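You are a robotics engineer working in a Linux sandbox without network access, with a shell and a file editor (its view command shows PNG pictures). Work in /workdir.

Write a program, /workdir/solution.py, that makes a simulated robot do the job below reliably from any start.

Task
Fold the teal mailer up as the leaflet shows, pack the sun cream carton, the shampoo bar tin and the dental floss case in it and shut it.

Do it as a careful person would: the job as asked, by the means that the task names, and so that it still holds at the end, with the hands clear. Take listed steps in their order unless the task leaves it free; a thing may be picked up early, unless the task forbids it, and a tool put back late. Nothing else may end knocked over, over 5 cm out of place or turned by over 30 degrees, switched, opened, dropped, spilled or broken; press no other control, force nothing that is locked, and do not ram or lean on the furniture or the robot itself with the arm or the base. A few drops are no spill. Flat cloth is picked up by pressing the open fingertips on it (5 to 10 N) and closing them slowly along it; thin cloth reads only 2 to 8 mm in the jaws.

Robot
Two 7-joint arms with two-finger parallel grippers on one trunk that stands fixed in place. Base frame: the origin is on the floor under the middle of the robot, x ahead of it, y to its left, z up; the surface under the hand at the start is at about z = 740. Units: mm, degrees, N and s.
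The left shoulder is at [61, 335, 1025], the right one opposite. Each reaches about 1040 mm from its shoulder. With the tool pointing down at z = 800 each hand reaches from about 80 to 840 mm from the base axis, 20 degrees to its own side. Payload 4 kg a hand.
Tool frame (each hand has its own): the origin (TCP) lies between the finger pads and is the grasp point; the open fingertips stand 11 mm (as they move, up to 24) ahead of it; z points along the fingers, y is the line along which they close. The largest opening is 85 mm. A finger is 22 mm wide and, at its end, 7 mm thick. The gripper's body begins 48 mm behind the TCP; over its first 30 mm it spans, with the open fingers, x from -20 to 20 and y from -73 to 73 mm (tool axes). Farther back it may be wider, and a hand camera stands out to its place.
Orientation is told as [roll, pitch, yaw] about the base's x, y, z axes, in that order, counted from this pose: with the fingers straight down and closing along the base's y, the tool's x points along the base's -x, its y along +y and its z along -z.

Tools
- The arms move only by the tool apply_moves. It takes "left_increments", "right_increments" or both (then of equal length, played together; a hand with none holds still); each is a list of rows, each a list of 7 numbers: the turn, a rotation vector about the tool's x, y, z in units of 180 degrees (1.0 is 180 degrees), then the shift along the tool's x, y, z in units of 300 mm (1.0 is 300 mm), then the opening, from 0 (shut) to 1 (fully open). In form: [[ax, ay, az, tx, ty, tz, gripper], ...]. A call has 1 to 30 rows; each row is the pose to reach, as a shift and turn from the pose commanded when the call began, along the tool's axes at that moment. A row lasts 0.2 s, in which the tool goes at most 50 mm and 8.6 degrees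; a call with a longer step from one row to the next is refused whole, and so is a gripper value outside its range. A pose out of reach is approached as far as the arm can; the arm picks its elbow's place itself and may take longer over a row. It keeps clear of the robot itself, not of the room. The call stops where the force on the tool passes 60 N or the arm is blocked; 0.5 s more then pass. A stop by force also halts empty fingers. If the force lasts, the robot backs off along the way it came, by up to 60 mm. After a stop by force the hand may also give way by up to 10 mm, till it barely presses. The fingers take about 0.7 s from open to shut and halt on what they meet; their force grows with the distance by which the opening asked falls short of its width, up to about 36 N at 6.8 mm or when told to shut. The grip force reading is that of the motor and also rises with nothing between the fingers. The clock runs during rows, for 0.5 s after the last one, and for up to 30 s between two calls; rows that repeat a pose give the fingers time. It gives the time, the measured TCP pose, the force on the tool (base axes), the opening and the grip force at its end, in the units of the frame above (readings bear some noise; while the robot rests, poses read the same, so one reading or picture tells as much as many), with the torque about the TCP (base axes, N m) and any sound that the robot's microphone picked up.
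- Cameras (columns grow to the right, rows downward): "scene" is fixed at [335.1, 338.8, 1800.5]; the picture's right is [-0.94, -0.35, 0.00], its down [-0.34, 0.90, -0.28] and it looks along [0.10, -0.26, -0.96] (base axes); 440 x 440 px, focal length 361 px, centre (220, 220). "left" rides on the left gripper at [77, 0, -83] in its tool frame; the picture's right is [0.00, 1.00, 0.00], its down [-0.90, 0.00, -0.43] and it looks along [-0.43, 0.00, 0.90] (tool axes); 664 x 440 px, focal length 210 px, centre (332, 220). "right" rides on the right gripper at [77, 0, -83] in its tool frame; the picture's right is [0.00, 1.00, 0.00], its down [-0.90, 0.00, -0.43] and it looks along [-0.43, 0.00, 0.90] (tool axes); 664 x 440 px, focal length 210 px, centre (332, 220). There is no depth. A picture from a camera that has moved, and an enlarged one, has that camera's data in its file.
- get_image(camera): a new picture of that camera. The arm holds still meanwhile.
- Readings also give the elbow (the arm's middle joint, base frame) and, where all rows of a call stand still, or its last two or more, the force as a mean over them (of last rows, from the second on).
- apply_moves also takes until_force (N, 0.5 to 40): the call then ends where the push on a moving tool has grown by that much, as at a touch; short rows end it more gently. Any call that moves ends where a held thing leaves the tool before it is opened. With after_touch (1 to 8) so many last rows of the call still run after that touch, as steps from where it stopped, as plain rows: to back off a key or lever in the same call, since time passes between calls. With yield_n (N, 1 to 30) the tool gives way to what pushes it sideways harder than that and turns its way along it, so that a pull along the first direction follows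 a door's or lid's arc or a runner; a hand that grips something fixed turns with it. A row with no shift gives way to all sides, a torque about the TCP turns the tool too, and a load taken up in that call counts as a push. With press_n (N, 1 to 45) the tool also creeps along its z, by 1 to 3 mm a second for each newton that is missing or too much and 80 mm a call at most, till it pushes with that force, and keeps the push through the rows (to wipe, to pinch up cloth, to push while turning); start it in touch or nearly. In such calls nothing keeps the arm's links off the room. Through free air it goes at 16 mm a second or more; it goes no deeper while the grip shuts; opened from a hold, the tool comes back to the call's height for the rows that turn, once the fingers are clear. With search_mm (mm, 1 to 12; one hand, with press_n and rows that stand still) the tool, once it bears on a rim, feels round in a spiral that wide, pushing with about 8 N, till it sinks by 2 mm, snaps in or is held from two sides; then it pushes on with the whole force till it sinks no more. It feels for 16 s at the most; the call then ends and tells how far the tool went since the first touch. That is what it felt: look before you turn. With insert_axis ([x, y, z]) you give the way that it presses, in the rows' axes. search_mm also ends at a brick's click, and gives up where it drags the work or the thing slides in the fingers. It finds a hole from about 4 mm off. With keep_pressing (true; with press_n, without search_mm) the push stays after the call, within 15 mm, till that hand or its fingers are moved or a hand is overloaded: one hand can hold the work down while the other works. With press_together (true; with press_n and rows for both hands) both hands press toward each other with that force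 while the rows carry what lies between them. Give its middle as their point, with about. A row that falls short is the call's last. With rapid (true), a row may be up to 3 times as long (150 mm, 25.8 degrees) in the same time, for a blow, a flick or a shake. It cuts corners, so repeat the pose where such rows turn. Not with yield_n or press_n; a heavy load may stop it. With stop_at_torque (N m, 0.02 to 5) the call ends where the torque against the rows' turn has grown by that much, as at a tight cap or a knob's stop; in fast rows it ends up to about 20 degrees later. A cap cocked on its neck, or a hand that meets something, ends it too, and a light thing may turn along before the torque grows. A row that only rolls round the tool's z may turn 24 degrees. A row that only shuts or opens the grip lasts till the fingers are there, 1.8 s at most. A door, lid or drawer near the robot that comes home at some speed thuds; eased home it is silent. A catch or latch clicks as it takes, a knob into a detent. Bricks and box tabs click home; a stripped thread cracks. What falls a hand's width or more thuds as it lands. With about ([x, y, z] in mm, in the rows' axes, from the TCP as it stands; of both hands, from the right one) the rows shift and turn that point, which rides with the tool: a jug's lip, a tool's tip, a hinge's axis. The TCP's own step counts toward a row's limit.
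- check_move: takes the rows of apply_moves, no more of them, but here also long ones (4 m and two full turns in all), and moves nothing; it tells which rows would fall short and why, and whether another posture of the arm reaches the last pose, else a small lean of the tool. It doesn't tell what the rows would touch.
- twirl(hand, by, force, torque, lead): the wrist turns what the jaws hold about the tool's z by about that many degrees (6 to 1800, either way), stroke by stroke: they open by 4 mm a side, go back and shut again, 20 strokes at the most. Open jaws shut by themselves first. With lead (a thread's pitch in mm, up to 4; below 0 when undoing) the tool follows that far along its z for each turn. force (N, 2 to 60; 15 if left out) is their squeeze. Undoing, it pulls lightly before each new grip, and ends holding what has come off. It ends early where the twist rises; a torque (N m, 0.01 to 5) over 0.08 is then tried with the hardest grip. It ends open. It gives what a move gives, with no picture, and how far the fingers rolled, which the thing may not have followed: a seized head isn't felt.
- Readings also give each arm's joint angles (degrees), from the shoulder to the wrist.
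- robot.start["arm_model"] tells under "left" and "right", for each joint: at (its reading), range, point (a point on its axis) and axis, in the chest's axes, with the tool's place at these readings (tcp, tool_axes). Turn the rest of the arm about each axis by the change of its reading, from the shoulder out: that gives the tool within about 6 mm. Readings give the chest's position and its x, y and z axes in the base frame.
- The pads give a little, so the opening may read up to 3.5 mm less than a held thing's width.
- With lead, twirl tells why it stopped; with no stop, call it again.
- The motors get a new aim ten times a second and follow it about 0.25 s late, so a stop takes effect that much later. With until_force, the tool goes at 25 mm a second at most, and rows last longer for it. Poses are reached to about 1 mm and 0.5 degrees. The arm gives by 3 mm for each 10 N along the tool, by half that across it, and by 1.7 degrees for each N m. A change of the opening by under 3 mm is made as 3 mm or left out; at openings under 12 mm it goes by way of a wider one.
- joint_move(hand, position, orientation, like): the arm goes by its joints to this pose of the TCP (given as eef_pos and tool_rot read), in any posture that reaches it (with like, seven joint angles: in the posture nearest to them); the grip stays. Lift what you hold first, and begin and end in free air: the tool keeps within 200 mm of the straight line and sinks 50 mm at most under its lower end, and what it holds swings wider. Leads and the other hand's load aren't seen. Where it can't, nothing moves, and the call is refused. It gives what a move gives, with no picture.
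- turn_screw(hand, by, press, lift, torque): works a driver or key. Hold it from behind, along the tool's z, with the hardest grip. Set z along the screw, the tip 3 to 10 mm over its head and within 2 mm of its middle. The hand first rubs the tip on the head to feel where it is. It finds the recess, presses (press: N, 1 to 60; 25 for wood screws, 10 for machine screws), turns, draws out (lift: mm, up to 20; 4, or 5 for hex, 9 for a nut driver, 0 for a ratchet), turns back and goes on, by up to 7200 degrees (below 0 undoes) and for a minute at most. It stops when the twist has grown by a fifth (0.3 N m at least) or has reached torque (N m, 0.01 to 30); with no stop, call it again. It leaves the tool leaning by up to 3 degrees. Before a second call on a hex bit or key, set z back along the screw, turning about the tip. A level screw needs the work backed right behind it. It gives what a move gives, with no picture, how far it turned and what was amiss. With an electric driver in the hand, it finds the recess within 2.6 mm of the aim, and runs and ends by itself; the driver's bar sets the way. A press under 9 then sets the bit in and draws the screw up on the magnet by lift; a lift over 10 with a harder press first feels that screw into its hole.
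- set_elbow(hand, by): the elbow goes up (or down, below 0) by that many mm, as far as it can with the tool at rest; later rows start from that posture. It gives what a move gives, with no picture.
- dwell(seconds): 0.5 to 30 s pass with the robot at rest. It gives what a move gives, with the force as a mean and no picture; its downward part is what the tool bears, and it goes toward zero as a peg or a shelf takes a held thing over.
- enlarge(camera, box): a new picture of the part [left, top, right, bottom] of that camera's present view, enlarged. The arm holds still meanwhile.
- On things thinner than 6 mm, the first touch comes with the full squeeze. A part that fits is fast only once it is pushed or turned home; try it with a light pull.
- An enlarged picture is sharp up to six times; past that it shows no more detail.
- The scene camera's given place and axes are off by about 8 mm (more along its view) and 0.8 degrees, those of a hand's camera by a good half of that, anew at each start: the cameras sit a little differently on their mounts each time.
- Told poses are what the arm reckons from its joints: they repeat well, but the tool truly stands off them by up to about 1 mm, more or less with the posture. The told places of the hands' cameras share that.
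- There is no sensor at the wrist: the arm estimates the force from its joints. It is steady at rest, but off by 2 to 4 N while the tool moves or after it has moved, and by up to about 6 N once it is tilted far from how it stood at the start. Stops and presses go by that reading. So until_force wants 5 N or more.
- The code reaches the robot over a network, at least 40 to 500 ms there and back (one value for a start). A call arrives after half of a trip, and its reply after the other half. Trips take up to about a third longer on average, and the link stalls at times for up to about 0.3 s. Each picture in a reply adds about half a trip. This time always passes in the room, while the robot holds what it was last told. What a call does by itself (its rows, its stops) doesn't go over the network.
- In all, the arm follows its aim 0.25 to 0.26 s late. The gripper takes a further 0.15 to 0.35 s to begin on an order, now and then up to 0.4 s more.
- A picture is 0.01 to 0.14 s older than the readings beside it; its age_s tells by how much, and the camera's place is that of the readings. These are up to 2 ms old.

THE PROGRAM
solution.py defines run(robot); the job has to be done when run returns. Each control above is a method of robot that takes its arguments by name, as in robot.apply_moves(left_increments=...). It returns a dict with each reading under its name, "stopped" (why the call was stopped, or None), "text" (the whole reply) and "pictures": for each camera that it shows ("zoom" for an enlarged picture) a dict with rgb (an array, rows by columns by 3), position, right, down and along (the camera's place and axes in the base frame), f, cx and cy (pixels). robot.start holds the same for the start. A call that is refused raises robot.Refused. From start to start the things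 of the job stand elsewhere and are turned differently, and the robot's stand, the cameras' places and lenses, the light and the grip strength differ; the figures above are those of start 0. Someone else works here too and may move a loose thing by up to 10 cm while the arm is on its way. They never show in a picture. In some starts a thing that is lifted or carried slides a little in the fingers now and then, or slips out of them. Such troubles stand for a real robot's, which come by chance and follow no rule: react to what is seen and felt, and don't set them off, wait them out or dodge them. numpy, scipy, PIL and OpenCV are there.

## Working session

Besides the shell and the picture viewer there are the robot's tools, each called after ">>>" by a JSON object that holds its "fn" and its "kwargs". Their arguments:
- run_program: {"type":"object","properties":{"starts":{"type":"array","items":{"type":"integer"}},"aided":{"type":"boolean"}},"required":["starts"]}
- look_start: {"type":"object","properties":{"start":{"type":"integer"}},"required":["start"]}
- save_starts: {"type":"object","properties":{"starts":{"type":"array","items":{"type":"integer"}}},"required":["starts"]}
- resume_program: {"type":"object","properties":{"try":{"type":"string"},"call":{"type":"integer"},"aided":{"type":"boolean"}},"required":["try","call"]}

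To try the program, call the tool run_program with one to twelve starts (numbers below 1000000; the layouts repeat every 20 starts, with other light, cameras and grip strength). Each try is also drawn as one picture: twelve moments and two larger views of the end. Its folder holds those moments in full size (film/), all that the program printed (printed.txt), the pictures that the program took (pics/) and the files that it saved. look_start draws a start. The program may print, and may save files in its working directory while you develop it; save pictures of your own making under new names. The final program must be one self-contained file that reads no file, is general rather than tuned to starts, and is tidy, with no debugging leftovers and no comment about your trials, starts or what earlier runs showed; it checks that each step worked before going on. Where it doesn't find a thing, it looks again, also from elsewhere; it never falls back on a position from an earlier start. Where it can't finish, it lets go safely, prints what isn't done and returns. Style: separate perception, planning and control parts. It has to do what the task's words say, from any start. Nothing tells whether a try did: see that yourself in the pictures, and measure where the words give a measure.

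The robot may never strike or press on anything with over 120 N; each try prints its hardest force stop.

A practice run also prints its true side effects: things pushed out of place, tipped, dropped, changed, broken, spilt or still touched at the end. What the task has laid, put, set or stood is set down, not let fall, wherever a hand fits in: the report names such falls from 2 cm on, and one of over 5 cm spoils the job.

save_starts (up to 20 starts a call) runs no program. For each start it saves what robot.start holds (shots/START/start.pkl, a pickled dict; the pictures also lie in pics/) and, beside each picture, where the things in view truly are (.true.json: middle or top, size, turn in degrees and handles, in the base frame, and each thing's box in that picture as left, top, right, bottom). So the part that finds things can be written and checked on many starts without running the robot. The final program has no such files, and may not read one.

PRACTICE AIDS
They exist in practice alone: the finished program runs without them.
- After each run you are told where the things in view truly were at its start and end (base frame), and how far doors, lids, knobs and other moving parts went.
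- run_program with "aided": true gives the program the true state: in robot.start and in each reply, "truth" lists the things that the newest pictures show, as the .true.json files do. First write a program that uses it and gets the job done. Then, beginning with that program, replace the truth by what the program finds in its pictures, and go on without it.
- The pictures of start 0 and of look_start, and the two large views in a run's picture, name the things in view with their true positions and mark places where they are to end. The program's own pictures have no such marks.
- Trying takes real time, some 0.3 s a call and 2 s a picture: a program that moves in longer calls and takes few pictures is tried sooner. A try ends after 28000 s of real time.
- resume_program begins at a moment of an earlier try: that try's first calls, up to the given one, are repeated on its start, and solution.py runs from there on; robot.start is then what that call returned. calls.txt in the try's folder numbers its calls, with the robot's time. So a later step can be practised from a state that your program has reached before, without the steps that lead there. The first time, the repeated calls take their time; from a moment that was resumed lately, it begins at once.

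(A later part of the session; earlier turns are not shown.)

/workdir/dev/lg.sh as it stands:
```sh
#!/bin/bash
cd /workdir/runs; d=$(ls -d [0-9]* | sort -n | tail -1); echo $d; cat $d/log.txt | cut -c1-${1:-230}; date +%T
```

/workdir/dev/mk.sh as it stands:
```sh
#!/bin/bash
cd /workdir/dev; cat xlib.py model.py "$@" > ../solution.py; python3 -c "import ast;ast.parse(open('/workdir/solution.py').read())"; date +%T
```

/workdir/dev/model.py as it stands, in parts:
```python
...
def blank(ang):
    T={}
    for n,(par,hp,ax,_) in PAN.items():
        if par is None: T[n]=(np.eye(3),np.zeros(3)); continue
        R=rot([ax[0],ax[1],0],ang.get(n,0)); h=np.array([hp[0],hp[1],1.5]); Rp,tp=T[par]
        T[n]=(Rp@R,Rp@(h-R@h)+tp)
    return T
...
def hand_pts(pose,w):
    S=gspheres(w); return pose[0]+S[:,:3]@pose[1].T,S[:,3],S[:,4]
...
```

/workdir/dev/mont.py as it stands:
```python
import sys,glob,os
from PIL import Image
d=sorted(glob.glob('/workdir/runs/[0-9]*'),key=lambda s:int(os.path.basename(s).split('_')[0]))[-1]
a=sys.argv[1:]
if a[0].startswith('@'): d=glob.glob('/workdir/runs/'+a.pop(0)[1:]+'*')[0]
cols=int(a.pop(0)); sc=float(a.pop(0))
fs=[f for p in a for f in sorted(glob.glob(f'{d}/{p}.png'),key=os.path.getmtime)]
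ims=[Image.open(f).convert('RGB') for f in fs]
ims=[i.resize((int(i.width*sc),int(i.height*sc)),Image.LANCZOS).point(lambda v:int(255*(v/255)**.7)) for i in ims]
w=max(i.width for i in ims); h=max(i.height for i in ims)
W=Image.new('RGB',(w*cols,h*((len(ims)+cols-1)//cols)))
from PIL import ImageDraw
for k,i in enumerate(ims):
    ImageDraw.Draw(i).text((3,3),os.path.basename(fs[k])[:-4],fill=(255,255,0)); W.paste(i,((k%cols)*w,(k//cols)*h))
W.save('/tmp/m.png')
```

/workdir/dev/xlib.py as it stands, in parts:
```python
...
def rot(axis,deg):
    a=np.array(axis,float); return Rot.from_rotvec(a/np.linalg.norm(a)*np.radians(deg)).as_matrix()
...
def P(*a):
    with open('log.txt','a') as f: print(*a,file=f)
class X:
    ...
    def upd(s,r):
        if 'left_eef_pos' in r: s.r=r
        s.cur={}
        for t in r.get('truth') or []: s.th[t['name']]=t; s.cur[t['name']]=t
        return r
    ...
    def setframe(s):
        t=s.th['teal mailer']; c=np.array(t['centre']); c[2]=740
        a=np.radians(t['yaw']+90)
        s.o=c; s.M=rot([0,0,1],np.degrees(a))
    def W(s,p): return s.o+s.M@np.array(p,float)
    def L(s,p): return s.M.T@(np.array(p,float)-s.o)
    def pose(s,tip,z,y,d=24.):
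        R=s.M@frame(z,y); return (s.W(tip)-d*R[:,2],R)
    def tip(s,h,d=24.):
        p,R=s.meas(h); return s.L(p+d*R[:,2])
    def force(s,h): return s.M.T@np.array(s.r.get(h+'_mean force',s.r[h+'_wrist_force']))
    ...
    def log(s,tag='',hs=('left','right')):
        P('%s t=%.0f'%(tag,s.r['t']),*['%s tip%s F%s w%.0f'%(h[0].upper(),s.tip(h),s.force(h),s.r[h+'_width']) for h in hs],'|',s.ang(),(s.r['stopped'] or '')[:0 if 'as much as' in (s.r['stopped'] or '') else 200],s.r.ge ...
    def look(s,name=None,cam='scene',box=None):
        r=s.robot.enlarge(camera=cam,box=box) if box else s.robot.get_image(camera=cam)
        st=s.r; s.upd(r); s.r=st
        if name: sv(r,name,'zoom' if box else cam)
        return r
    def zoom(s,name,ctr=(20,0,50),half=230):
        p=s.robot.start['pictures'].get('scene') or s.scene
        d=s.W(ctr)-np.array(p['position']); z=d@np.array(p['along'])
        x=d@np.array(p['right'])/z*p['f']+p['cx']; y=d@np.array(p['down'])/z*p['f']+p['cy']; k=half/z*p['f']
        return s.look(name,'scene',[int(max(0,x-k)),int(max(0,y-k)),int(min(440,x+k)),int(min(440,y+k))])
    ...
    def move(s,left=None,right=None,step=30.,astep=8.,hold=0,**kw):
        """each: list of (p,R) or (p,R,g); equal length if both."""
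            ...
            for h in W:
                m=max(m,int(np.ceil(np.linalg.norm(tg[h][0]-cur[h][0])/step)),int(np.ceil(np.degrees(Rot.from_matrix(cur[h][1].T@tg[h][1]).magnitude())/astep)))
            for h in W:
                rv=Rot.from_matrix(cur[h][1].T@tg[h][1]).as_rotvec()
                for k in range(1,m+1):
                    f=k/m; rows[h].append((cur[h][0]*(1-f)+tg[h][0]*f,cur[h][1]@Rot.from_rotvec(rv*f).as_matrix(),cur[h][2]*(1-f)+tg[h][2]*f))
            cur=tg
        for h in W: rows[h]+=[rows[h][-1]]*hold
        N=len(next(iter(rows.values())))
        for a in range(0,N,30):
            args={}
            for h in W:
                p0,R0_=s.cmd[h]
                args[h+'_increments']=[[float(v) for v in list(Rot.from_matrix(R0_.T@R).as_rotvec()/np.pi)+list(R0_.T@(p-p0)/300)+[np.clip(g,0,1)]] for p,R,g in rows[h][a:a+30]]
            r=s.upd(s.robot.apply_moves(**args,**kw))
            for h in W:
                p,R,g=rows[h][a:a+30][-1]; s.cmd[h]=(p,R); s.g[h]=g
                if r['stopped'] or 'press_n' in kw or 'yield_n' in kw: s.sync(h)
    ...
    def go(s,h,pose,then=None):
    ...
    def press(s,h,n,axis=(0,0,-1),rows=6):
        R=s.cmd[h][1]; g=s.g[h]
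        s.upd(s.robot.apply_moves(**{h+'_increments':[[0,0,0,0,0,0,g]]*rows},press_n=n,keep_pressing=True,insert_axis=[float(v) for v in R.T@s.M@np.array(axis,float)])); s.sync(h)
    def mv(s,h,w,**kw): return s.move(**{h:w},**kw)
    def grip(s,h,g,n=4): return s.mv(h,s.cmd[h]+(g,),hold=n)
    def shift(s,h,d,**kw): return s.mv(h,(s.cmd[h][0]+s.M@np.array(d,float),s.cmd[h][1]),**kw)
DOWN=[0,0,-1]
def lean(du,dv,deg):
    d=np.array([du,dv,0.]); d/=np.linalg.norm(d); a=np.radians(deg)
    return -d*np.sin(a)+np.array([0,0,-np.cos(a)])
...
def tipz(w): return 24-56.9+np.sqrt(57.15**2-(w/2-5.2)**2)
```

>>> {"fn": "run_program", "kwargs": {"starts": [3], "aided": true}}

```text
start 3: the program ran to its end; ended at 35 s after 13 calls; force stops 0; side effects: post box is still touched; picture: runs/020_start3/film.png
truly, at the start (base frame, mm): teal mailer middle [399.0, 183.0, 741.0], turned -119.0 degrees; sun cream carton middle [351.0, -182.0, 756.0], turned -88.0 degrees; teal mailer inside top [402.0, 181.0, 743.0], turned -119.0 degrees; shampoo bar tin middle [431.0, -170.0, 755.0], turned -99.0 degrees; dental floss case middle [516.0, -191.0, 754.0], turned -85.0 degrees; toiletry board middle [436.0, -183.0, 745.0], turned -91.0 degrees; teal mailer left back ear middle [553.0, 252.0, 741.0], turned to 0.0 degrees (shut 90.0, open 0.0); teal mailer left outer wall middle [469.0, 310.0, 741.0], turned to 0.0 degrees (shut 90.0, open 0.0); teal mailer back wall middle [489.0, 133.0, 741.0], turned to -0.0 degrees (shut 90.0, open 0.0); teal mailer left wall top middle [489.0, 344.0, 741.0], turned to 0.0 degrees (shut 90.0, open 0.0); teal mailer left lid wing middle [639.0, 192.0, 741.0], turned to 0.0 degrees (shut 90.0, open 0.0); teal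 mailer left inner wall middle [508.0, 379.0, 741.0], turned to 0.0 degrees (shut 90.0, open 0.0); teal mailer lid middle [578.0, 84.0, 741.0], turned to 0.0 degrees (shut 90.0, open 0.0); teal mailer left front ear middle [375.0, 350.0, 741.0], turned to -0.0 degrees (shut 90.0, open 0.0); teal mailer right lid wing middle [518.0, -26.0, 741.0], turned to 0.0 degrees (shut 90.0, open 0.0); teal mailer front wall middle [309.0, 233.0, 741.0], turned to 0.0 degrees (shut 90.0, open 0.0)
truly, at the end (base frame, mm): teal mailer middle [371.0, 192.0, 741.0], turned -110.0 degrees; sun cream carton middle [351.0, -182.0, 756.0], turned -88.0 degrees; teal mailer inside top [375.0, 191.0, 743.0], turned -110.0 degrees; shampoo bar tin middle [431.0, -170.0, 755.0], turned -99.0 degrees; dental floss case middle [516.0, -191.0, 754.0], turned -85.0 degrees; teal mailer back wall middle [468.0, 157.0, 742.0], turned to 0.0 degrees (shut 90.0, open 0.0); teal mailer front wall middle [274.0, 227.0, 741.0], turned to -0.0 degrees (shut 90.0, open 0.0); teal mailer right outer wall middle [322.0, 55.0, 742.0], turned to 0.3 degrees (shut 90.0, open 0.0); teal mailer right back ear middle [421.0, 30.0, 742.0], turned to 0.4 degrees (shut 90.0, open 0.0); teal mailer left outer wall middle [420.0, 328.0, 742.0], turned to 0.2 degrees (shut 90.0, open 0.0); teal mailer left back ear middle [512.0, 285.0, 742.0], turned to 0.3 degrees (shut 90.0, open 0.0); teal mailer right front ear middle [229.0, 99.0, 742.0], turned to 0.3 degrees (shut 90.0, open 0.0); teal mailer lid middle [563.0, 123.0, 742.0], turned to -0.0 degrees (shut 90.0, open 0.0); teal mailer right wall top middle [308.0, 18.0, 742.0], turned to -0.1 degrees (shut 90.0, open 0.0); teal mailer left front ear middle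 [321.0, 353.0, 742.0], turned to 0.3 degrees (shut 90.0, open 0.0); teal mailer left wall top middle [433.0, 366.0, 742.0], turned to -0.1 degrees (shut 90.0, open 0.0)
truly, parts that move: teal mailer left back ear turns from 90 (shut) to 0 (open) degrees: 0 at the start, 0 to 0.3 on the way, 0.3 at the end; teal mailer left outer wall turns from 90 (shut) to 0 (open) degrees: 0 at the start, 0 to 0.2 on the way, 0.2 at the end; teal mailer back wall turns from 90 (shut) to 0 (open) degrees: -0 at the start, -0 to -0 on the way, 0 at the end; teal mailer left wall top turns from 90 (shut) to 0 (open) degrees: 0 at the start, -0.1 to 0 on the way, -0.1 at the end; teal mailer left lid wing turns from 90 (shut) to 0 (open) degrees: 0 at the start, 0 to 0 on the way, 0 at the end; teal mailer left inner wall turns from 90 (shut) to 0 (open) degrees: 0 at the start, 0 to 0 on the way, 0 at the end; teal mailer lid turns from 90 (shut) to 0 (open) degrees: 0 at the start, 0 to 0 on the way, -0 at the end; teal mailer left front ear turns from 90 (shut) to 0 (open) degrees: -0 at the start, -0 to 0.3 on the way, 0.3 at the end
```

```bash
cd /workdir/dev; ./lg.sh; python3 mont.py 2 1 a b
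```

```text
020_start3
press t=8 L tip[24.9  0.9 -2.1] F[-4.2 -0.4 15.4] w86 |  | box [0. 0. 1.] yaw -119 tilt 0  
dragged t=12 L tip[34.5 -4.6 -5.2] F[10.6 -5.1 29.5] w88 |  | box [26.  9.  1.] yaw -110 tilt 0  
press t=14 L tip[12.6 -9.8 -5.3] F[11.8 -1.  34.7] w88 R tip[ 258.1 -355.2  279. ] F[ 0.4 -0.  -2.6] w0 |  | box [0. 0. 1.] yaw -110 tilt 0  
arc t=23 L tip[12.2 -9.8 -5.2] F[10.1 -1.8 35.6] w88 R tip[-102.8  -30.5   33.4] F[-2.6 -2.  -2.2] w0 |  | box [0. 0. 1.] yaw -110 tilt 0  
push t=25 L tip[12.  -9.9 -4.7] F[14.7 -0.6 34.8] w88 R tip[-40.1 -28.3  36.3] F[-12.   -3.4   6.3] w0 |  | box [0. 0. 1.] yaw -110 tilt 0  
held t=31 L tip[11.8 -9.8 -4.7] F[14.6 -0.5 34.9] w88 R tip[-40.3 -28.4  36.3] F[-11.7  -3.2   5.5] w0 |  | box [0. 0. 1.] yaw -110 tilt 0  
rel t=34 L tip[11.8 -9.5 -5.3] F[ 9.9 -1.6 34.9] w88 R tip[-111.6  -29.9  110.8] F[-0.1 -0.1 -2.1] w0 |  | box [0. 0. 1.] yaw -110 tilt 0  
05:36:41
```

```bash
cd /workdir/dev; cat > e9.py <<'E'
def run(robot):
    x=X(robot); x.setframe(); h='left'; first=True
    for name,g,zz,Y,n in (('open vert',1,DOWN,[0,1,0],15),('open vert',1,DOWN,[0,1,0],30),('shut vert',0,DOWN,[0,1,0],15),('open 5',1,lean(1,0,5),[0,1,0],15),('open 12',1,lean(1,0,12),[0,1,0],15),('open 25',1,lean(1,0,25),[0,1,0],15),('padedge 20',.5,lean(0,1,20),[0,1,0],15),('shut y 30',0,lean(0,1,30),[0,1,0],15)):
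        x.setframe(); tz=tipz(85*g)
        p=x.pose([20,0,25],zz,Y,tz)+(g,)
        if first: x.go(h,p[:2]); first=False
        x.mv(h,p,hold=3); x.shift(h,[0,0,-10]); x.press(h,n,rows=10)
        k=np.array([0,0,-n*.5]); o=[]
        for d in ([0,25,0],[0,25,0],[0,-25,0],[0,-25,0]):
            c0=x.L(x.cur['teal mailer']['centre']); t0=x.tip(h)
            x.shift(h,np.array(d)+k,step=6,hold=1); k=k*0
            o.append('%.0f/%.0f F%s'%(x.L(x.cur['teal mailer']['centre'])[1]-c0[1],x.tip(h)[1]-t0[1],x.force(h)[1:]))
        P(name,n,*o)
        x.shift(h,[0,0,35])
E
./mk.sh e9.py
```

```text
05:36:56
```

>>> {"fn": "run_program", "kwargs": {"starts": [8], "aided": true}}

```text
start 8: the program ran to its end; ended at 108 s after 65 calls; force stops 3, the hardest at 70 N; side effects: none; picture: runs/021_start8/film.png
truly, at the start (base frame, mm): teal mailer middle [448.0, 259.0, 741.0], turned -91.0 degrees; sun cream carton middle [404.0, -118.0, 756.0], turned -88.0 degrees; teal mailer inside top [452.0, 259.0, 743.0], turned -91.0 degrees; shampoo bar tin middle [485.0, -107.0, 755.0], turned -99.0 degrees; dental floss case middle [569.0, -129.0, 754.0], turned -85.0 degrees; toiletry board middle [489.0, -119.0, 745.0], turned -91.0 degrees; teal mailer left outer wall middle [451.0, 404.0, 741.0], turned to 0.0 degrees (shut 90.0, open 0.0); teal mailer left back ear middle [552.0, 393.0, 741.0], turned to 0.0 degrees (shut 90.0, open 0.0); teal mailer left wall top middle [452.0, 444.0, 741.0], turned to 0.0 degrees (shut 90.0, open 0.0); teal mailer back wall middle [552.0, 258.0, 741.0], turned to -0.0 degrees (shut 90.0, open 0.0); teal mailer left inner wall middle [452.0, 484.0, 741.0], turned to 0.0 degrees (shut 90.0, open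 0.0); teal mailer left front ear middle [349.0, 396.0, 741.0], turned to -0.0 degrees (shut 90.0, open 0.0); teal mailer front wall middle [346.0, 261.0, 741.0], turned to 0.0 degrees (shut 90.0, open 0.0); teal mailer left lid wing middle [656.0, 381.0, 741.0], turned to 0.0 degrees (shut 90.0, open 0.0); teal mailer right inner wall middle [445.0, 35.0, 741.0], turned to 0.0 degrees (shut 90.0, open 0.0); teal mailer lid middle [653.0, 256.0, 741.0], turned to 0.0 degrees (shut 90.0, open 0.0)
truly, at the end (base frame, mm): teal mailer middle [473.0, 268.0, 741.0], turned -91.0 degrees; sun cream carton middle [404.0, -118.0, 756.0], turned -88.0 degrees; teal mailer inside top [477.0, 268.0, 743.0], turned -91.0 degrees; shampoo bar tin middle [485.0, -107.0, 755.0], turned -99.0 degrees; dental floss case middle [569.0, -129.0, 754.0], turned -85.0 degrees; teal mailer back wall middle [576.0, 268.0, 742.0], turned to 0.0 degrees (shut 90.0, open 0.0); teal mailer front wall middle [370.0, 269.0, 742.0], turned to 0.3 degrees (shut 90.0, open 0.0); teal mailer left outer wall middle [474.0, 413.0, 742.0], turned to 0.0 degrees (shut 90.0, open 0.0); teal mailer left back ear middle [575.0, 403.0, 742.0], turned to 0.5 degrees (shut 90.0, open 0.0); teal mailer right outer wall middle [471.0, 123.0, 742.0], turned to 0.0 degrees (shut 90.0, open 0.0); teal mailer left front ear middle [372.0, 404.0, 742.0], turned to 0.3 degrees (shut 90.0, open 0.0); teal mailer left wall top middle [474.0, 453.0, 742.0], turned to 0.0 degrees (shut 90.0, open 0.0); teal mailer right back ear middle [573.0, 132.0, 742.0], turned to 0.4 degrees (shut 90.0, open 0.0); teal mailer lid middle [677.0, 267.0, 742.0], turned to -0.0 degrees (shut 90.0, open 0.0); teal mailer right front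 ear middle [370.0, 134.0, 742.0], turned to 0.2 degrees (shut 90.0, open 0.0); teal mailer right wall top middle [471.0, 84.0, 742.0], turned to 0.0 degrees (shut 90.0, open 0.0)
truly, parts that move: teal mailer left outer wall turns from 90 (shut) to 0 (open) degrees: 0 at the start, 0 to 0.6 on the way, 0 at the end; teal mailer left back ear turns from 90 (shut) to 0 (open) degrees: 0 at the start, 0 to 0.9 on the way, 0.5 at the end; teal mailer left wall top turns from 90 (shut) to 0 (open) degrees: 0 at the start, -0.2 to 0 on the way, 0 at the end; teal mailer back wall turns from 90 (shut) to 0 (open) degrees: -0 at the start, -0 to 0.2 on the way, 0 at the end; teal mailer left inner wall turns from 90 (shut) to 0 (open) degrees: 0 at the start, -0.1 to 0 on the way, -0 at the end; teal mailer left front ear turns from 90 (shut) to 0 (open) degrees: -0 at the start, -0 to 0.5 on the way, 0.3 at the end; teal mailer front wall turns from 90 (shut) to 0 (open) degrees: 0 at the start, 0 to 0.4 on the way, 0.3 at the end; teal mailer left lid wing turns from 90 (shut) to 0 (open) degrees: 0 at the start, 0 to 0 on the way, 0 at the end
```

```bash
cd /workdir/dev; ./lg.sh
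```

```text
021_start8
open vert 15 10/16 F[-13.1  25.9] 8/11 F[-0.3  2.2] -14/-23 F[3.8 6.7] -17/-25 F[1.3 5.9]
open vert 30 4/6 F[2.9 8.1] 12/24 F[-1.9  3.7] -10/-21 F[2.2 9.3] -18/-25 F[3.1 8.6]
shut vert 15 10/17 F[-11.1  27.6] 14/25 F[-10.8  26.7] -6/-11 F[10.1 25.6] -14/-24 F[11.6 28.7]
SHORT left 5 [  38.3   47.5   41.1  105.3  -40.6   48.9 -156.6]
open 5 15 10/17 F[-9.9 24.2] 17/26 F[-8.5 24. ] -2/-6 F[-0.7  2.2] -8/-24 F[2.1 2.8]
open 12 15 9/16 F[-9.4 25.5] 17/25 F[-11.3  25.7] -2/-10 F[ 8.  25.9] -14/-23 F[10.7 25.6]
open 25 15 9/17 F[-9.8 24.3] 16/26 F[-8.6 25.2] -2/-11 F[ 8.1 23.8] -14/-24 F[11.3 25. ]
padedge 20 15 12/16 F[-8.9 24.9] 19/23 F[-10.7  23.9] 0/-21 F[-5.6 21.9] -8/-14 F[ 8.  19.5]
shut y 30 15 11/17 F[-10.4  25.7] 15/23 F[-11.2  25.8] -6/-7 F[12.2 26.5] -21/-25 F[11.6 26.6]
SHORT left 7 [   1.4   45.8   23.8  107.3  -56.9   58.  -118.2]
05:38:22
```

```bash
cd /workdir/dev; cat >> model.py <<'E'

def aim(z,cam):
    z=np.array(z,float); z/=np.linalg.norm(z); c=np.array(cam,float); c=c-z*(c@z); c/=np.linalg.norm(c)
    return np.column_stack([c,np.cross(z,c),z])
def side(s,el):
    """tool axis coming in from side s (+1 left) at this elevation"""
    e=np.radians(el); return np.array([0,-s*np.cos(e),-np.sin(e)])
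def G(x,p,R,d=0.,g=None):
    """pose from box-frame point (d ahead of the TCP) and box-frame rotation"""
    Rw=x.M@R; o=(x.W(p)-d*Rw[:,2],Rw)
    return o if g is None else o+(g,)
def hh(x,a,b):
    pa,ra,_=hand_pts(a[:2],a[2]*85); pb,rb,_=hand_pts(b[:2],b[2]*85)
    return (np.linalg.norm(pa[:,None]-pb,axis=2)-ra[:,None]-rb).min()
def ht(a):
    p,r,k=hand_pts(a[:2],a[2]*85); m=(k>0)&(p[:,0]+r>255)
    return (p[m,2]-r[m]).min()-740 if m.any() else 99
def checkrows(x,rows):
    n=len(next(iter(rows.values()))); get=lambda h,i:rows[h][i] if h in rows else x.cmd[h]+(x.g[h],)
    c=min((hh(x,get('left',i),get('right',i)),i) for i in range(n))
    if c[0]<6: P('  !hands %.0f row %d/%d'%(c[0],c[1],n))
    for h in rows:
        c=min((ht(r),i) for i,r in enumerate(rows[h]))
        if c[0]<2: P('  !table %s %.0f row %d/%d'%(h,c[0],c[1],n))
HAND={1:'left',-1:'right'}
E
python3 - <<'E'
s=open('/workdir/dev/xlib.py').read()
s=s.replace("        N=len(next(iter(rows.values())))\n","        N=len(next(iter(rows.values()))); checkrows(s,rows)\n")
open('/workdir/dev/xlib.py','w').write(s)
E
cat > st.py <<'E'
def pull(x,xg=345):
    a0=np.degrees(np.arctan2(x.M[1,0],x.M[0,0])); o=x.o.copy()
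    R={s:aim(DOWN,[0,-s,0]) for s in (1,-1)}
    x.move(**{HAND[s]:G(x,[85,s*215,120],R[s],24,0) for s in R},step=45)
    x.move(**{HAND[s]:G(x,[85,s*215,10],R[s],24,0) for s in R})
    x.move(**{HAND[s]:G(x,[85,s*215,-1],R[s],24,0) for s in R},step=4,hold=1); x.log('down')
    s0=-np.sign(a0) or 1; c=x.W([55,-s0*124,0]); W={s:[] for s in R}
    for f in np.linspace(0,1,7):
        Q=rot([0,0,1],-a0*f); oo=c+Q@(o-c)
        for s in R: W[s].append((oo+Q@x.M@[71 if s==s0 else 85-f*4,s*215,23],Q@x.M@R[s]))
    if oo[0]>xg: oo=np.array([xg,oo[1],740])
    for s in R: W[s].append((oo+[71,s*215,23],R[s]))
    x.move(**{HAND[s]:W[s] for s in R},step=12,astep=3,hold=2)
    x.o=oo; x.M=np.eye(3); x.log('pulled')
    x.move(**{HAND[s]:[G(x,[80,s*215,3],R[s],24),G(x,[80,s*215,120],R[s],24)] for s in R}); x.log('up')
def front(x,top=148):
    zz=lean(1,.3,50); RL=aim(zz,[0,0,1])
    zl=lean(-1,0,12)
    def lp(u,w,zl=zl,v=-20):
        R=aim(zl,[-1,0,0]); return G(x,np.array([u,v,w])+11*R[:,0],R,24)
    def arc(a,r=52):
        a=np.radians(a); return lp(-66.5-r*np.cos(a)-1.5*np.sin(a),1.5+r*np.sin(a)-1.5*np.cos(a),DOWN)
    x.move(left=G(x,[50,0,40],RL,24),right=lp(-160,60),step=45)
    x.mv('left',G(x,[50,0,13],RL,24)); x.press('left',32); x.log('press')
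    x.mv('right',[lp(-152,-22),lp(-135,-22)]+[lp(u,w) for u,w in [(-133,-10),(-128,0),(-122,10),(-115,20),(-105,28),(-92,35)]],hold=1); x.log('arc')
    x.mv('right',[arc(a) for a in list(range(90,top,10))+[top]],hold=2); x.log('push')
    x.upd(x.robot.dwell(seconds=5)); x.log('held')
    x.mv('right',[arc(a) for a in range(top,79,-10)]+[lp(-100,55,DOWN),lp(-100,130,DOWN)],hold=1); x.log('rel')
    x.shift('left',[20,20,130])
def holdR(s): return aim(lean(0,s,22),[0,-s,0])
def hold_pose(x,s,g=None,up=0):
    R=holdR(s); return G(x,np.array([-66.5,s*48,58])-R[:,2]*up,R,0,g)
def hold(x,s):
    h=HAND[s]
    x.mv(h,[hold_pose(x,s,.6,70),hold_pose(x,s,.6)],step=40); x.grip(h,0,2); x.log('hold',[h])
def carry(x,s,o,a=0):
    x.o=np.array([o[0],o[1],740.]); x.M=rot([0,0,1],a)
    x.mv(HAND[s],hold_pose(x,s),step=20,hold=1); x.log('carried',[HAND[s]])
def rolled(s,rho,pitch=0,pv=263):
    """box turned up on side s about the other side's edge, then pitched back about the front hinge"""
    Q=rot([s,0,0],rho); c=np.array([0,-s*pv,0]); t=c-Q@c
    Pq=rot([0,1,0],pitch); f=np.array([-66.5,0,1.5])
    return (Q,t),(Q@Pq,Q@(f-Pq@f)+t)
def back(x,top=145):
    RH=holdR(-1); ph=np.array([-66.5,-48,58]); f=np.array([-66.5,0,1.5])
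    def both(rho,B,L,Gw,g,out=0,fr=0):
        (Q,t),(Q2,t2)=rolled(1,rho,.44*rho)
        Fq=rot([0,1,0],fr)
        R,tt=blank({'B':B,'Lid':L,'lG':Gw})['lG']
        return G(x,Q@(Fq@(ph-f)+f)+t,Q@Fq@RH),G(x,Q2@(R@[213,148+out,1.5]+tt)+t2,Q2@R@aim([0,-1,0],[1,0,0]),0,g)
    def play(L,**kw): x.move(right=[a for a,b in L],left=[b for a,b in L],**kw)
    a,b=both(18,0,0,0,.7,70)
    x.mv('left',(b[0]+[0,0,60],b[1],.7),step=45)
    x.mv('right',a,step=10,hold=1); x.log('rolled'); x.zoom('a',(50,50,0),330)
    x.mv('left',[b,both(18,0,0,0,.7)[1]]); x.grip('left',0,2); x.log('wing')
    play([both(18*(1-k),40*k,8*min(1,3*k),10*k,0) for k in np.linspace(0,1,7)[1:]],hold=1); x.log('40')
    play([both(0,B,8*(90-B)/50,10*(90-B)/50,0) for B in range(50,91,10)],hold=1); x.log('90')
    play([both(0,B,(90-B)*.9,0,0,fr=-10*(B-90)/40) for B in range(100,131,10)],hold=1); x.log('130')
    play([both(0,B,(90-B)*.9,0,0,fr=-10) for B in (138,top)],hold=2); x.log('top'); x.zoom('b',(50,50,0),330)
    x.upd(x.robot.dwell(seconds=5)); x.log('held')
    play([both(0,B,-25+(B-85)/(top-85)*((90-top)*.9+25),0,0) for B in np.linspace(top,85,7)],hold=1); x.log('back')
    x.grip('left',.7,2); x.mv('left',both(0,85,-25,0,.7,80)[1]); x.log('let go'); x.zoom('c',(50,50,0),330)
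E
cat > e10.py <<'E'
def run(robot):
    x=X(robot); x.setframe()
    pull(x); x.look(); x.log(); x.setframe()
    front(x); x.look(); x.setframe()
    hold(x,-1); carry(x,-1,(420,x.o[1]+20)); x.look(); x.log()
    back(x)
E
./mk.sh st.py e10.py
```

```text
05:40:40
```

>>> {"fn": "run_program", "kwargs": {"starts": [3], "aided": true}}

```text
start 3: the program ran to its end; ended at 73 s after 34 calls; force stops 0; side effects: none; picture: runs/022_start3/film.png
truly, at the start (base frame, mm): teal mailer middle [399.0, 183.0, 741.0], turned -119.0 degrees; sun cream carton middle [351.0, -182.0, 756.0], turned -88.0 degrees; teal mailer inside top [402.0, 181.0, 743.0], turned -119.0 degrees; shampoo bar tin middle [431.0, -170.0, 755.0], turned -99.0 degrees; dental floss case middle [516.0, -191.0, 754.0], turned -85.0 degrees; toiletry board middle [436.0, -183.0, 745.0], turned -91.0 degrees; teal mailer left back ear middle [553.0, 252.0, 741.0], turned to 0.0 degrees (shut 90.0, open 0.0); teal mailer left outer wall middle [469.0, 310.0, 741.0], turned to 0.0 degrees (shut 90.0, open 0.0); teal mailer back wall middle [489.0, 133.0, 741.0], turned to -0.0 degrees (shut 90.0, open 0.0); teal mailer left wall top middle [489.0, 344.0, 741.0], turned to 0.0 degrees (shut 90.0, open 0.0); teal mailer left lid wing middle [639.0, 192.0, 741.0], turned to 0.0 degrees (shut 90.0, open 0.0); teal mailer left inner wall middle [508.0, 379.0, 741.0], turned to 0.0 degrees (shut 90.0, open 0.0); teal mailer lid middle [578.0, 84.0, 741.0], turned to 0.0 degrees (shut 90.0, open 0.0); teal mailer left front ear middle [375.0, 350.0, 741.0], turned to -0.0 degrees (shut 90.0, open 0.0); teal mailer right lid wing middle [518.0, -26.0, 741.0], turned to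 0.0 degrees (shut 90.0, open 0.0); teal mailer front wall middle [309.0, 233.0, 741.0], turned to 0.0 degrees (shut 90.0, open 0.0)
truly, at the end (base frame, mm): teal mailer middle [327.0, 170.0, 741.0], turned -92.0 degrees; sun cream carton middle [351.0, -182.0, 756.0], turned -88.0 degrees; teal mailer inside top [331.0, 169.0, 743.0], turned -92.0 degrees; shampoo bar tin middle [431.0, -170.0, 755.0], turned -99.0 degrees; dental floss case middle [516.0, -191.0, 754.0], turned -85.0 degrees; teal mailer back wall middle [430.0, 166.0, 742.0], turned to 0.0 degrees (shut 90.0, open 0.0); teal mailer right outer wall middle [321.0, 25.0, 742.0], turned to 0.0 degrees (shut 90.0, open 0.0); teal mailer right back ear middle [423.0, 31.0, 742.0], turned to 0.0 degrees (shut 90.0, open 0.0); teal mailer front wall middle [224.0, 173.0, 742.0], turned to 0.0 degrees (shut 90.0, open 0.0); teal mailer right wall top middle [320.0, -15.0, 742.0], turned to 0.0 degrees (shut 90.0, open 0.0); teal mailer right front ear middle [220.0, 38.0, 742.0], turned to 0.0 degrees (shut 90.0, open 0.0); teal mailer left outer wall middle [332.0, 314.0, 742.0], turned to 0.0 degrees (shut 90.0, open 0.0); teal mailer left back ear middle [433.0, 301.0, 742.0], turned to 0.0 degrees (shut 90.0, open 0.0); teal mailer lid middle [531.0, 162.0, 742.0], turned to -0.0 degrees (shut 90.0, open 0.0); teal mailer left lid wing middle [536.0, 286.0, 742.0], turned to 0.0 degrees (shut 90.0, open 0.0); teal mailer right inner wall middle [318.0, -54.0, 742.0], turned to -0.0 degrees (shut 90.0, open 0.0)
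truly, parts that move: teal mailer left back ear turns from 90 (shut) to 0 (open) degrees: 0 at the start, 0 to 0 on the way, 0 at the end; teal mailer left outer wall turns from 90 (shut) to 0 (open) degrees: 0 at the start, 0 to 0 on the way, 0 at the end; teal mailer back wall turns from 90 (shut) to 0 (open) degrees: -0 at the start, -0 to -0 on the way, 0 at the end; teal mailer left wall top turns from 90 (shut) to 0 (open) degrees: 0 at the start, 0 to 0 on the way, -0 at the end; teal mailer left lid wing turns from 90 (shut) to 0 (open) degrees: 0 at the start, 0 to 0 on the way, 0 at the end; teal mailer left inner wall turns from 90 (shut) to 0 (open) degrees: 0 at the start, 0 to 0 on the way, 0 at the end; teal mailer lid turns from 90 (shut) to 0 (open) degrees: 0 at the start, 0 to 0 on the way, -0 at the end; teal mailer left front ear turns from 90 (shut) to 0 (open) degrees: -0 at the start, -0 to -0 on the way, 0 at the end
```

```bash
cd /workdir/dev; ./lg.sh; python3 mont.py 3 1 a b c
```

```text
022_start3
down t=6 L tip[ 85.5 214.7  -0.1] F[-1.4 -0.7  2.7] w0 R tip[  84.6 -216.3    0.7] F[-1.1 -3.8  1.7] w0 |  | box [0. 0. 1.] yaw -119 tilt 0  
pulled t=12 L tip[ 71.3 214.5   0. ] F[ 1.6 -1.5  3.2] w0 R tip[  73.1 -215.5    0.7] F[ 2.  -0.3  2.5] w0 |  | box [-5.  -2.9  2. ] yaw -92 tilt 0  
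up t=13 L tip[ 80.5 214.4 119.9] F[-1.1  0.5 -0.9] w0 R tip[  79.7 -215.1  120.6] F[-0.7 -0.8 -3.3] w0 |  | box [-6.  -2.9  2. ] yaw -92 tilt 0  
 t=13 L tip[ 80.5 214.4 119.9] F[-1.1  0.5 -0.9] w0 R tip[  79.7 -215.1  120.6] F[-0.7 -0.8 -3.3] w0 |  | box [-6.  -2.9  2. ] yaw -92 tilt 0  
press t=19 L tip[50.2 -0.4 10.9] F[-2.   3.1 24.9] w0 R tip[-171.8  -20.6   57.8] F[-0.7 -0.3 -2.1] w0 |  | box [0. 0. 1.] yaw -92 tilt 0  
SHORT right 69 [ 63.   52.3 -38.9  96.7  55.   54.3  48.5]
arc t=20 L tip[50.2 -0.4 10.9] F[-2.8  3.9 32.7] w0 R tip[-166.7  -20.6    7.3] F[-1.5  1.6 -2.4] w0 |  | box [0. 0. 1.] yaw -92 tilt 0  
push t=24 L tip[50.2 -0.4 10.9] F[-2.6  3.9 32.5] w0 R tip[-34.  -19.6  30.2] F[-2.4 -0.7 -1.7] w0 |  | box [0. 0. 1.] yaw -92 tilt 0  
held t=29 L tip[50.3 -0.5 10.9] F[-2.6  3.8 32.5] w0 R tip[-34.1 -19.5  30.3] F[-2.3 -1.1 -1.6] w0 |  | box [0. 0. 1.] yaw -92 tilt 0  
rel t=32 L tip[50.3 -0.5 10.9] F[-2.4  3.8 32.4] w0 R tip[-110.8  -19.9  130.4] F[-1.3  1.1 -3.8] w0 |  | box [0. 0. 1.] yaw -92 tilt 0  
SHORT left 13 [-17.8  68.3 -59.4  72.9  17.3  99.2 126.2]
hold t=40 R tip[-65.5 -39.1  36.3] F[-1.5 -0.5 -3.9] w0 |  | box [0. 0. 1.] yaw -92 tilt 0  
carried t=42 R tip[-66.3 -38.6  36.1] F[ 0.   0.7 -2.6] w0 |  | box [-93. -20.   1.] yaw -92 tilt 0  
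 t=42 L tip[-25.3  -4.4 127.6] F[-0.7  0.9  1.3] w0 R tip[-66.3 -38.6  36.1] F[ 0.   0.7 -2.6] w0 |  | box [-93. -20.   1.] yaw -92 tilt 0  
SHORT left 204 [-22.6  79.3 -47.5  48.1  -1.1 117.3 100.1]
rolled t=46 L tip[ 44.   53.4 144.5] F[1.9 0.5 0.9] w22 R tip[-65.7 -60.1 103.8] F[-3.1  1.8 -3.7] w0 |  | box [-93. -20.   1.] yaw -92 tilt 0  
SHORT left 170 [-22.9  79.7 -46.9  46.9  -2.  117.8  98.3]
wing t=50 L tip[ 49.4  57.  143.9] F[ 1.8 -0.1  1.2] w0 R tip[-65.7 -60.  103.7] F[-3.1  1.8 -3.7] w0 |  | box [-93. -20.   1.] yaw -92 tilt 0  
40 t=55 L tip[167.5 124.3 106.8] F[ 3.  -1.   2.3] w0 R tip[-65.8 -37.8  35.6] F[-1.1  0.7 -3.9] w0 |  | box [-93. -20.   1.] yaw -92 tilt 0  
90 t=58 L tip[ 66.1 124.5 148.3] F[ 4.  -1.2  2.5] w0 R tip[-65.6 -37.9  35.8] F[-0.5  0.5 -3.9] w0 |  | box [-93. -20.   1.] yaw -92 tilt 0  
130 t=60 L tip[ 14.1 123.6 131. ] F[ 3.1 -0.1  3.4] w0 R tip[-72.2 -38.4  36. ] F[ 0.8 -0.8 -2.3] w0 |  | box [-93. -20.   1.] yaw -92 tilt 0  
top t=61 L tip[ -0.3 123.8 116.9] F[2.  0.1 3.2] w0 R tip[-72.1 -38.5  35.8] F[ 0.9 -0.8 -2.3] w0 |  | box [-93. -20.   1.] yaw -92 tilt 0  
held t=67 L tip[ -0.3 123.8 117. ] F[2.1 0.1 3.3] w0 R tip[-72.1 -38.5  35.8] F[ 0.9 -0.8 -2.3] w0 |  | box [-93. -20.   1.] yaw -92 tilt 0  
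back t=69 L tip[110.  124.2 138.5] F[ 2.3 -0.9  1.6] w0 R tip[-65.5 -38.6  35.6] F[-0.7  0.  -1.1] w0 |  | box [-93. -20.   1.] yaw -92 tilt 0  
let go t=72 L tip[109.  204.4 137.3] F[ 2.6 -0.6  1.9] w60 R tip[-65.7 -38.4  35.5] F[-0.5 -0.3 -0.9] w0 |  | box [-93. -20.   1.] yaw -92 tilt 0  
05:41:38
```

```bash
cd /workdir/runs/022_start3; ls . film; cut -c1-260 calls.txt | sed -n 1,24p
```

```text
.:
a.pkl
a.png
b.pkl
b.png
c.pkl
c.png
calls.txt
film
film.png
log.txt
pics
printed.txt
solution.py

film:
00_0s.png
01_5s.png
02_14s.png
03_19s.png
04_29s.png
05_34s.png
06_40s.png
07_48s.png
08_55s.png
09_61s.png
10_72s.png
11_73s.png
1 3.6 s apply_moves
2 5.0 s apply_moves
3 6.5 s apply_moves
4 11.7 s apply_moves
5 13.4 s apply_moves
6 13.5 s get_image
7 16.7 s apply_moves
8 17.6 s apply_moves
9 19.4 s apply_moves
10 20.4 s apply_moves
11 23.5 s apply_moves
12 29.1 s dwell
13 32.4 s apply_moves
14 34.2 s apply_moves
15 34.3 s get_image
16 37.8 s apply_moves
17 39.8 s apply_moves
18 41.7 s apply_moves
19 41.8 s get_image
20 44.0 s apply_moves
21 46.2 s apply_moves
22 46.4 s enlarge
23 47.9 s apply_moves
24 49.9 s apply_moves
```

View /workdir/runs/022_start3/film.png

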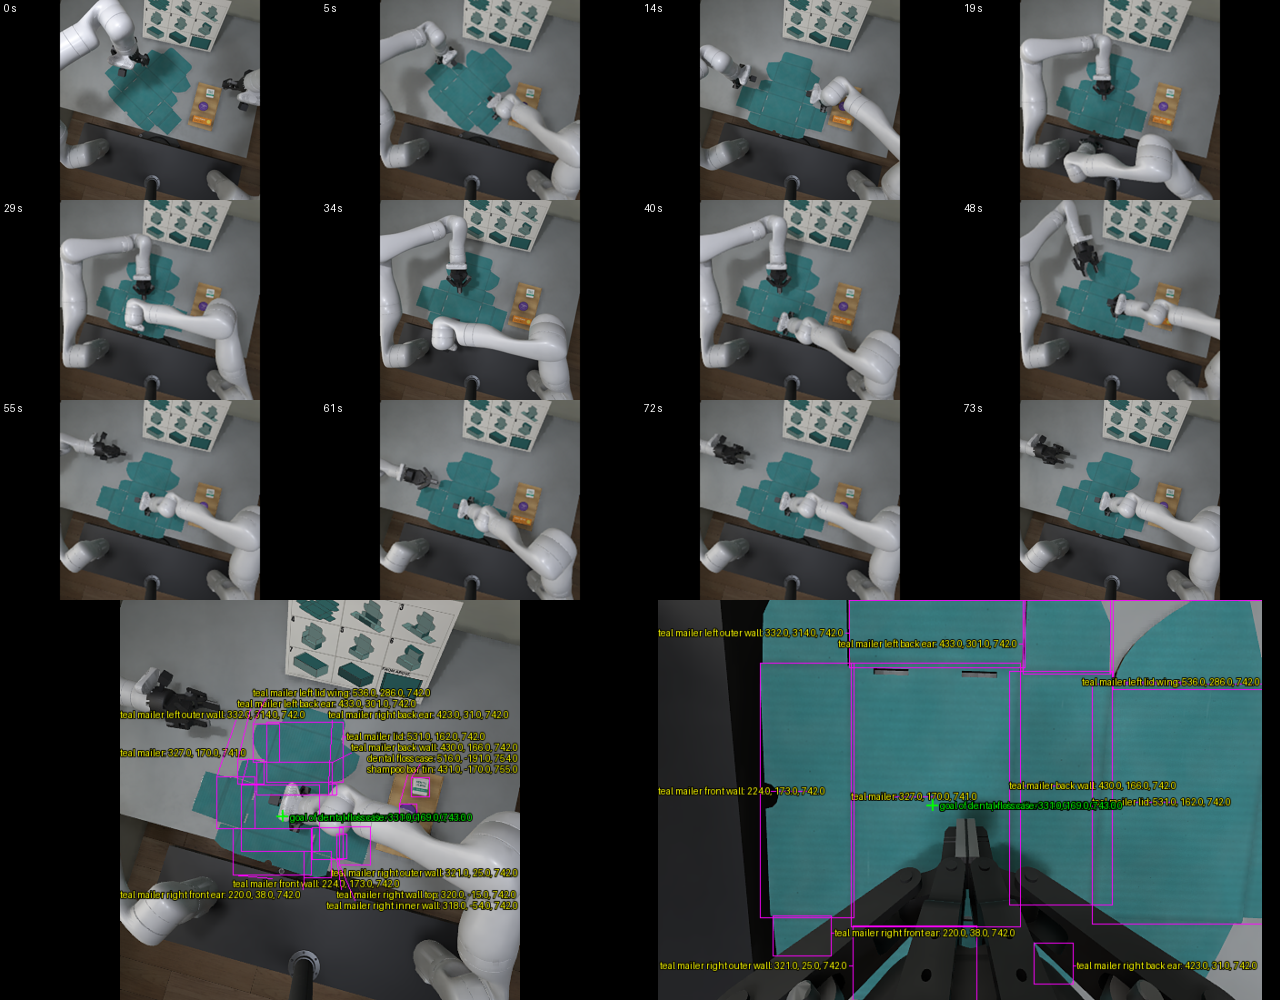

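```bash
cd /workdir/dev; cat > edge.py <<'E'
import pickle,numpy as np,cv2
ims=[]
for s in range(20):
    st=pickle.load(open(f'/workdir/shots/{s}/start.pkl','rb'))
    X,Y=np.meshgrid(np.arange(1000,50,-4.),np.arange(800,-600,-4.),indexing='ij'); P=np.dstack([X,Y,X*0+740])
    p=st['pictures']['scene']; d=P-np.array(p['position']); z=d@np.array(p['along'])
    x=(d@np.array(p['right']))/z*p['f']+p['cx']-.5; y=(d@np.array(p['down']))/z*p['f']+p['cy']-.5
    im=cv2.remap(p['rgb'],x.astype('f'),y.astype('f'),cv2.INTER_LINEAR); im=(255*(im/255)**.7).astype(np.uint8)
    for xx in (255,160): im[int((1000-xx)/4),::6]=(255,0,0)
    cv2.putText(im,str(s),(5,15),0,.5,(255,255,0)); ims.append(im)
cv2.imwrite('/tmp/m.png',np.vstack([np.hstack(ims[i:i+4]) for i in range(0,20,4)])[...,::-1])
E
python3 edge.py
```

```text
(no output)
```

View /tmp/m.png

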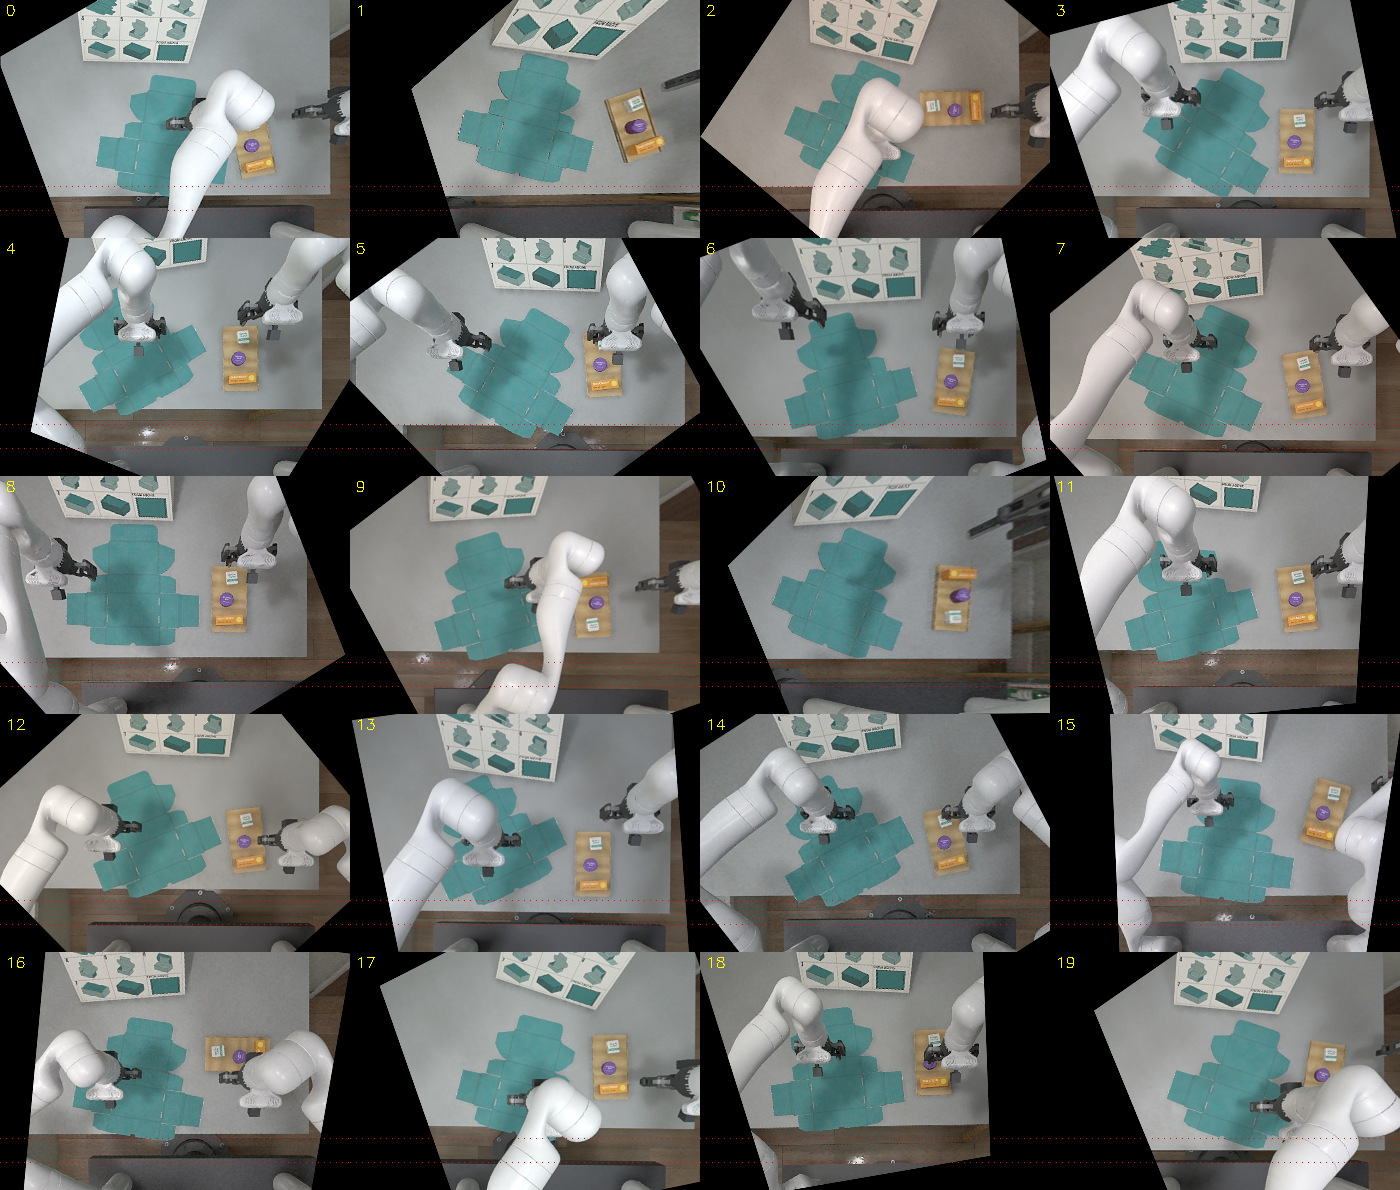

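```bash
cd /workdir/dev; cat > e11.py <<'E'
def run(robot):
    x=X(robot); x.o=np.array([0,0,740.]); x.M=np.eye(3)
    R=aim(lean(-1,0,12),[0,1,0])
    x.mv('right',G(x,[330,-50,200],R,24,0),step=45)
    x.mv('left',(x.cmd['left'][0]+[100,300,0],x.cmd['left'][1]),step=45)
    x.mv('right',G(x,[200,150,60],R,24,0),step=45); x.log()
    x.look('a','right')
    for cam,ln in (([0,1,0],12),([0,1,0],0),([0,1,0],25),([-1,0,0],12),([1,0,0],12)):
      for w in (-20,-10):
        o=[]
        for xx in (160,170,175,180,185,190,200):
            R=aim(lean(-1,0,ln),cam); p0,R0_=x.cmd['right']; rows=[]
            for ww in (60,w):
                p,Rr=G(x,[xx,150,ww],R,24)
                rows.append([float(v) for v in list(Rot.from_matrix(R0_.T@Rr).as_rotvec()/np.pi)+list(R0_.T@(p-p0)/300)+[0]])
            r=robot.check_move(right_increments=rows)
            if xx in(160,200) and ln==12 and w==-20 and cam[1]: P(r['text'][:600],list(r.keys()))
            import re
            m=re.search(r'(\d+) mm',r['text']); o.append((xx,m.group(1) if m else 'ok'))
        P(cam,ln,w,o)
E
./mk.sh e11.py
```

```text
05:43:48
```

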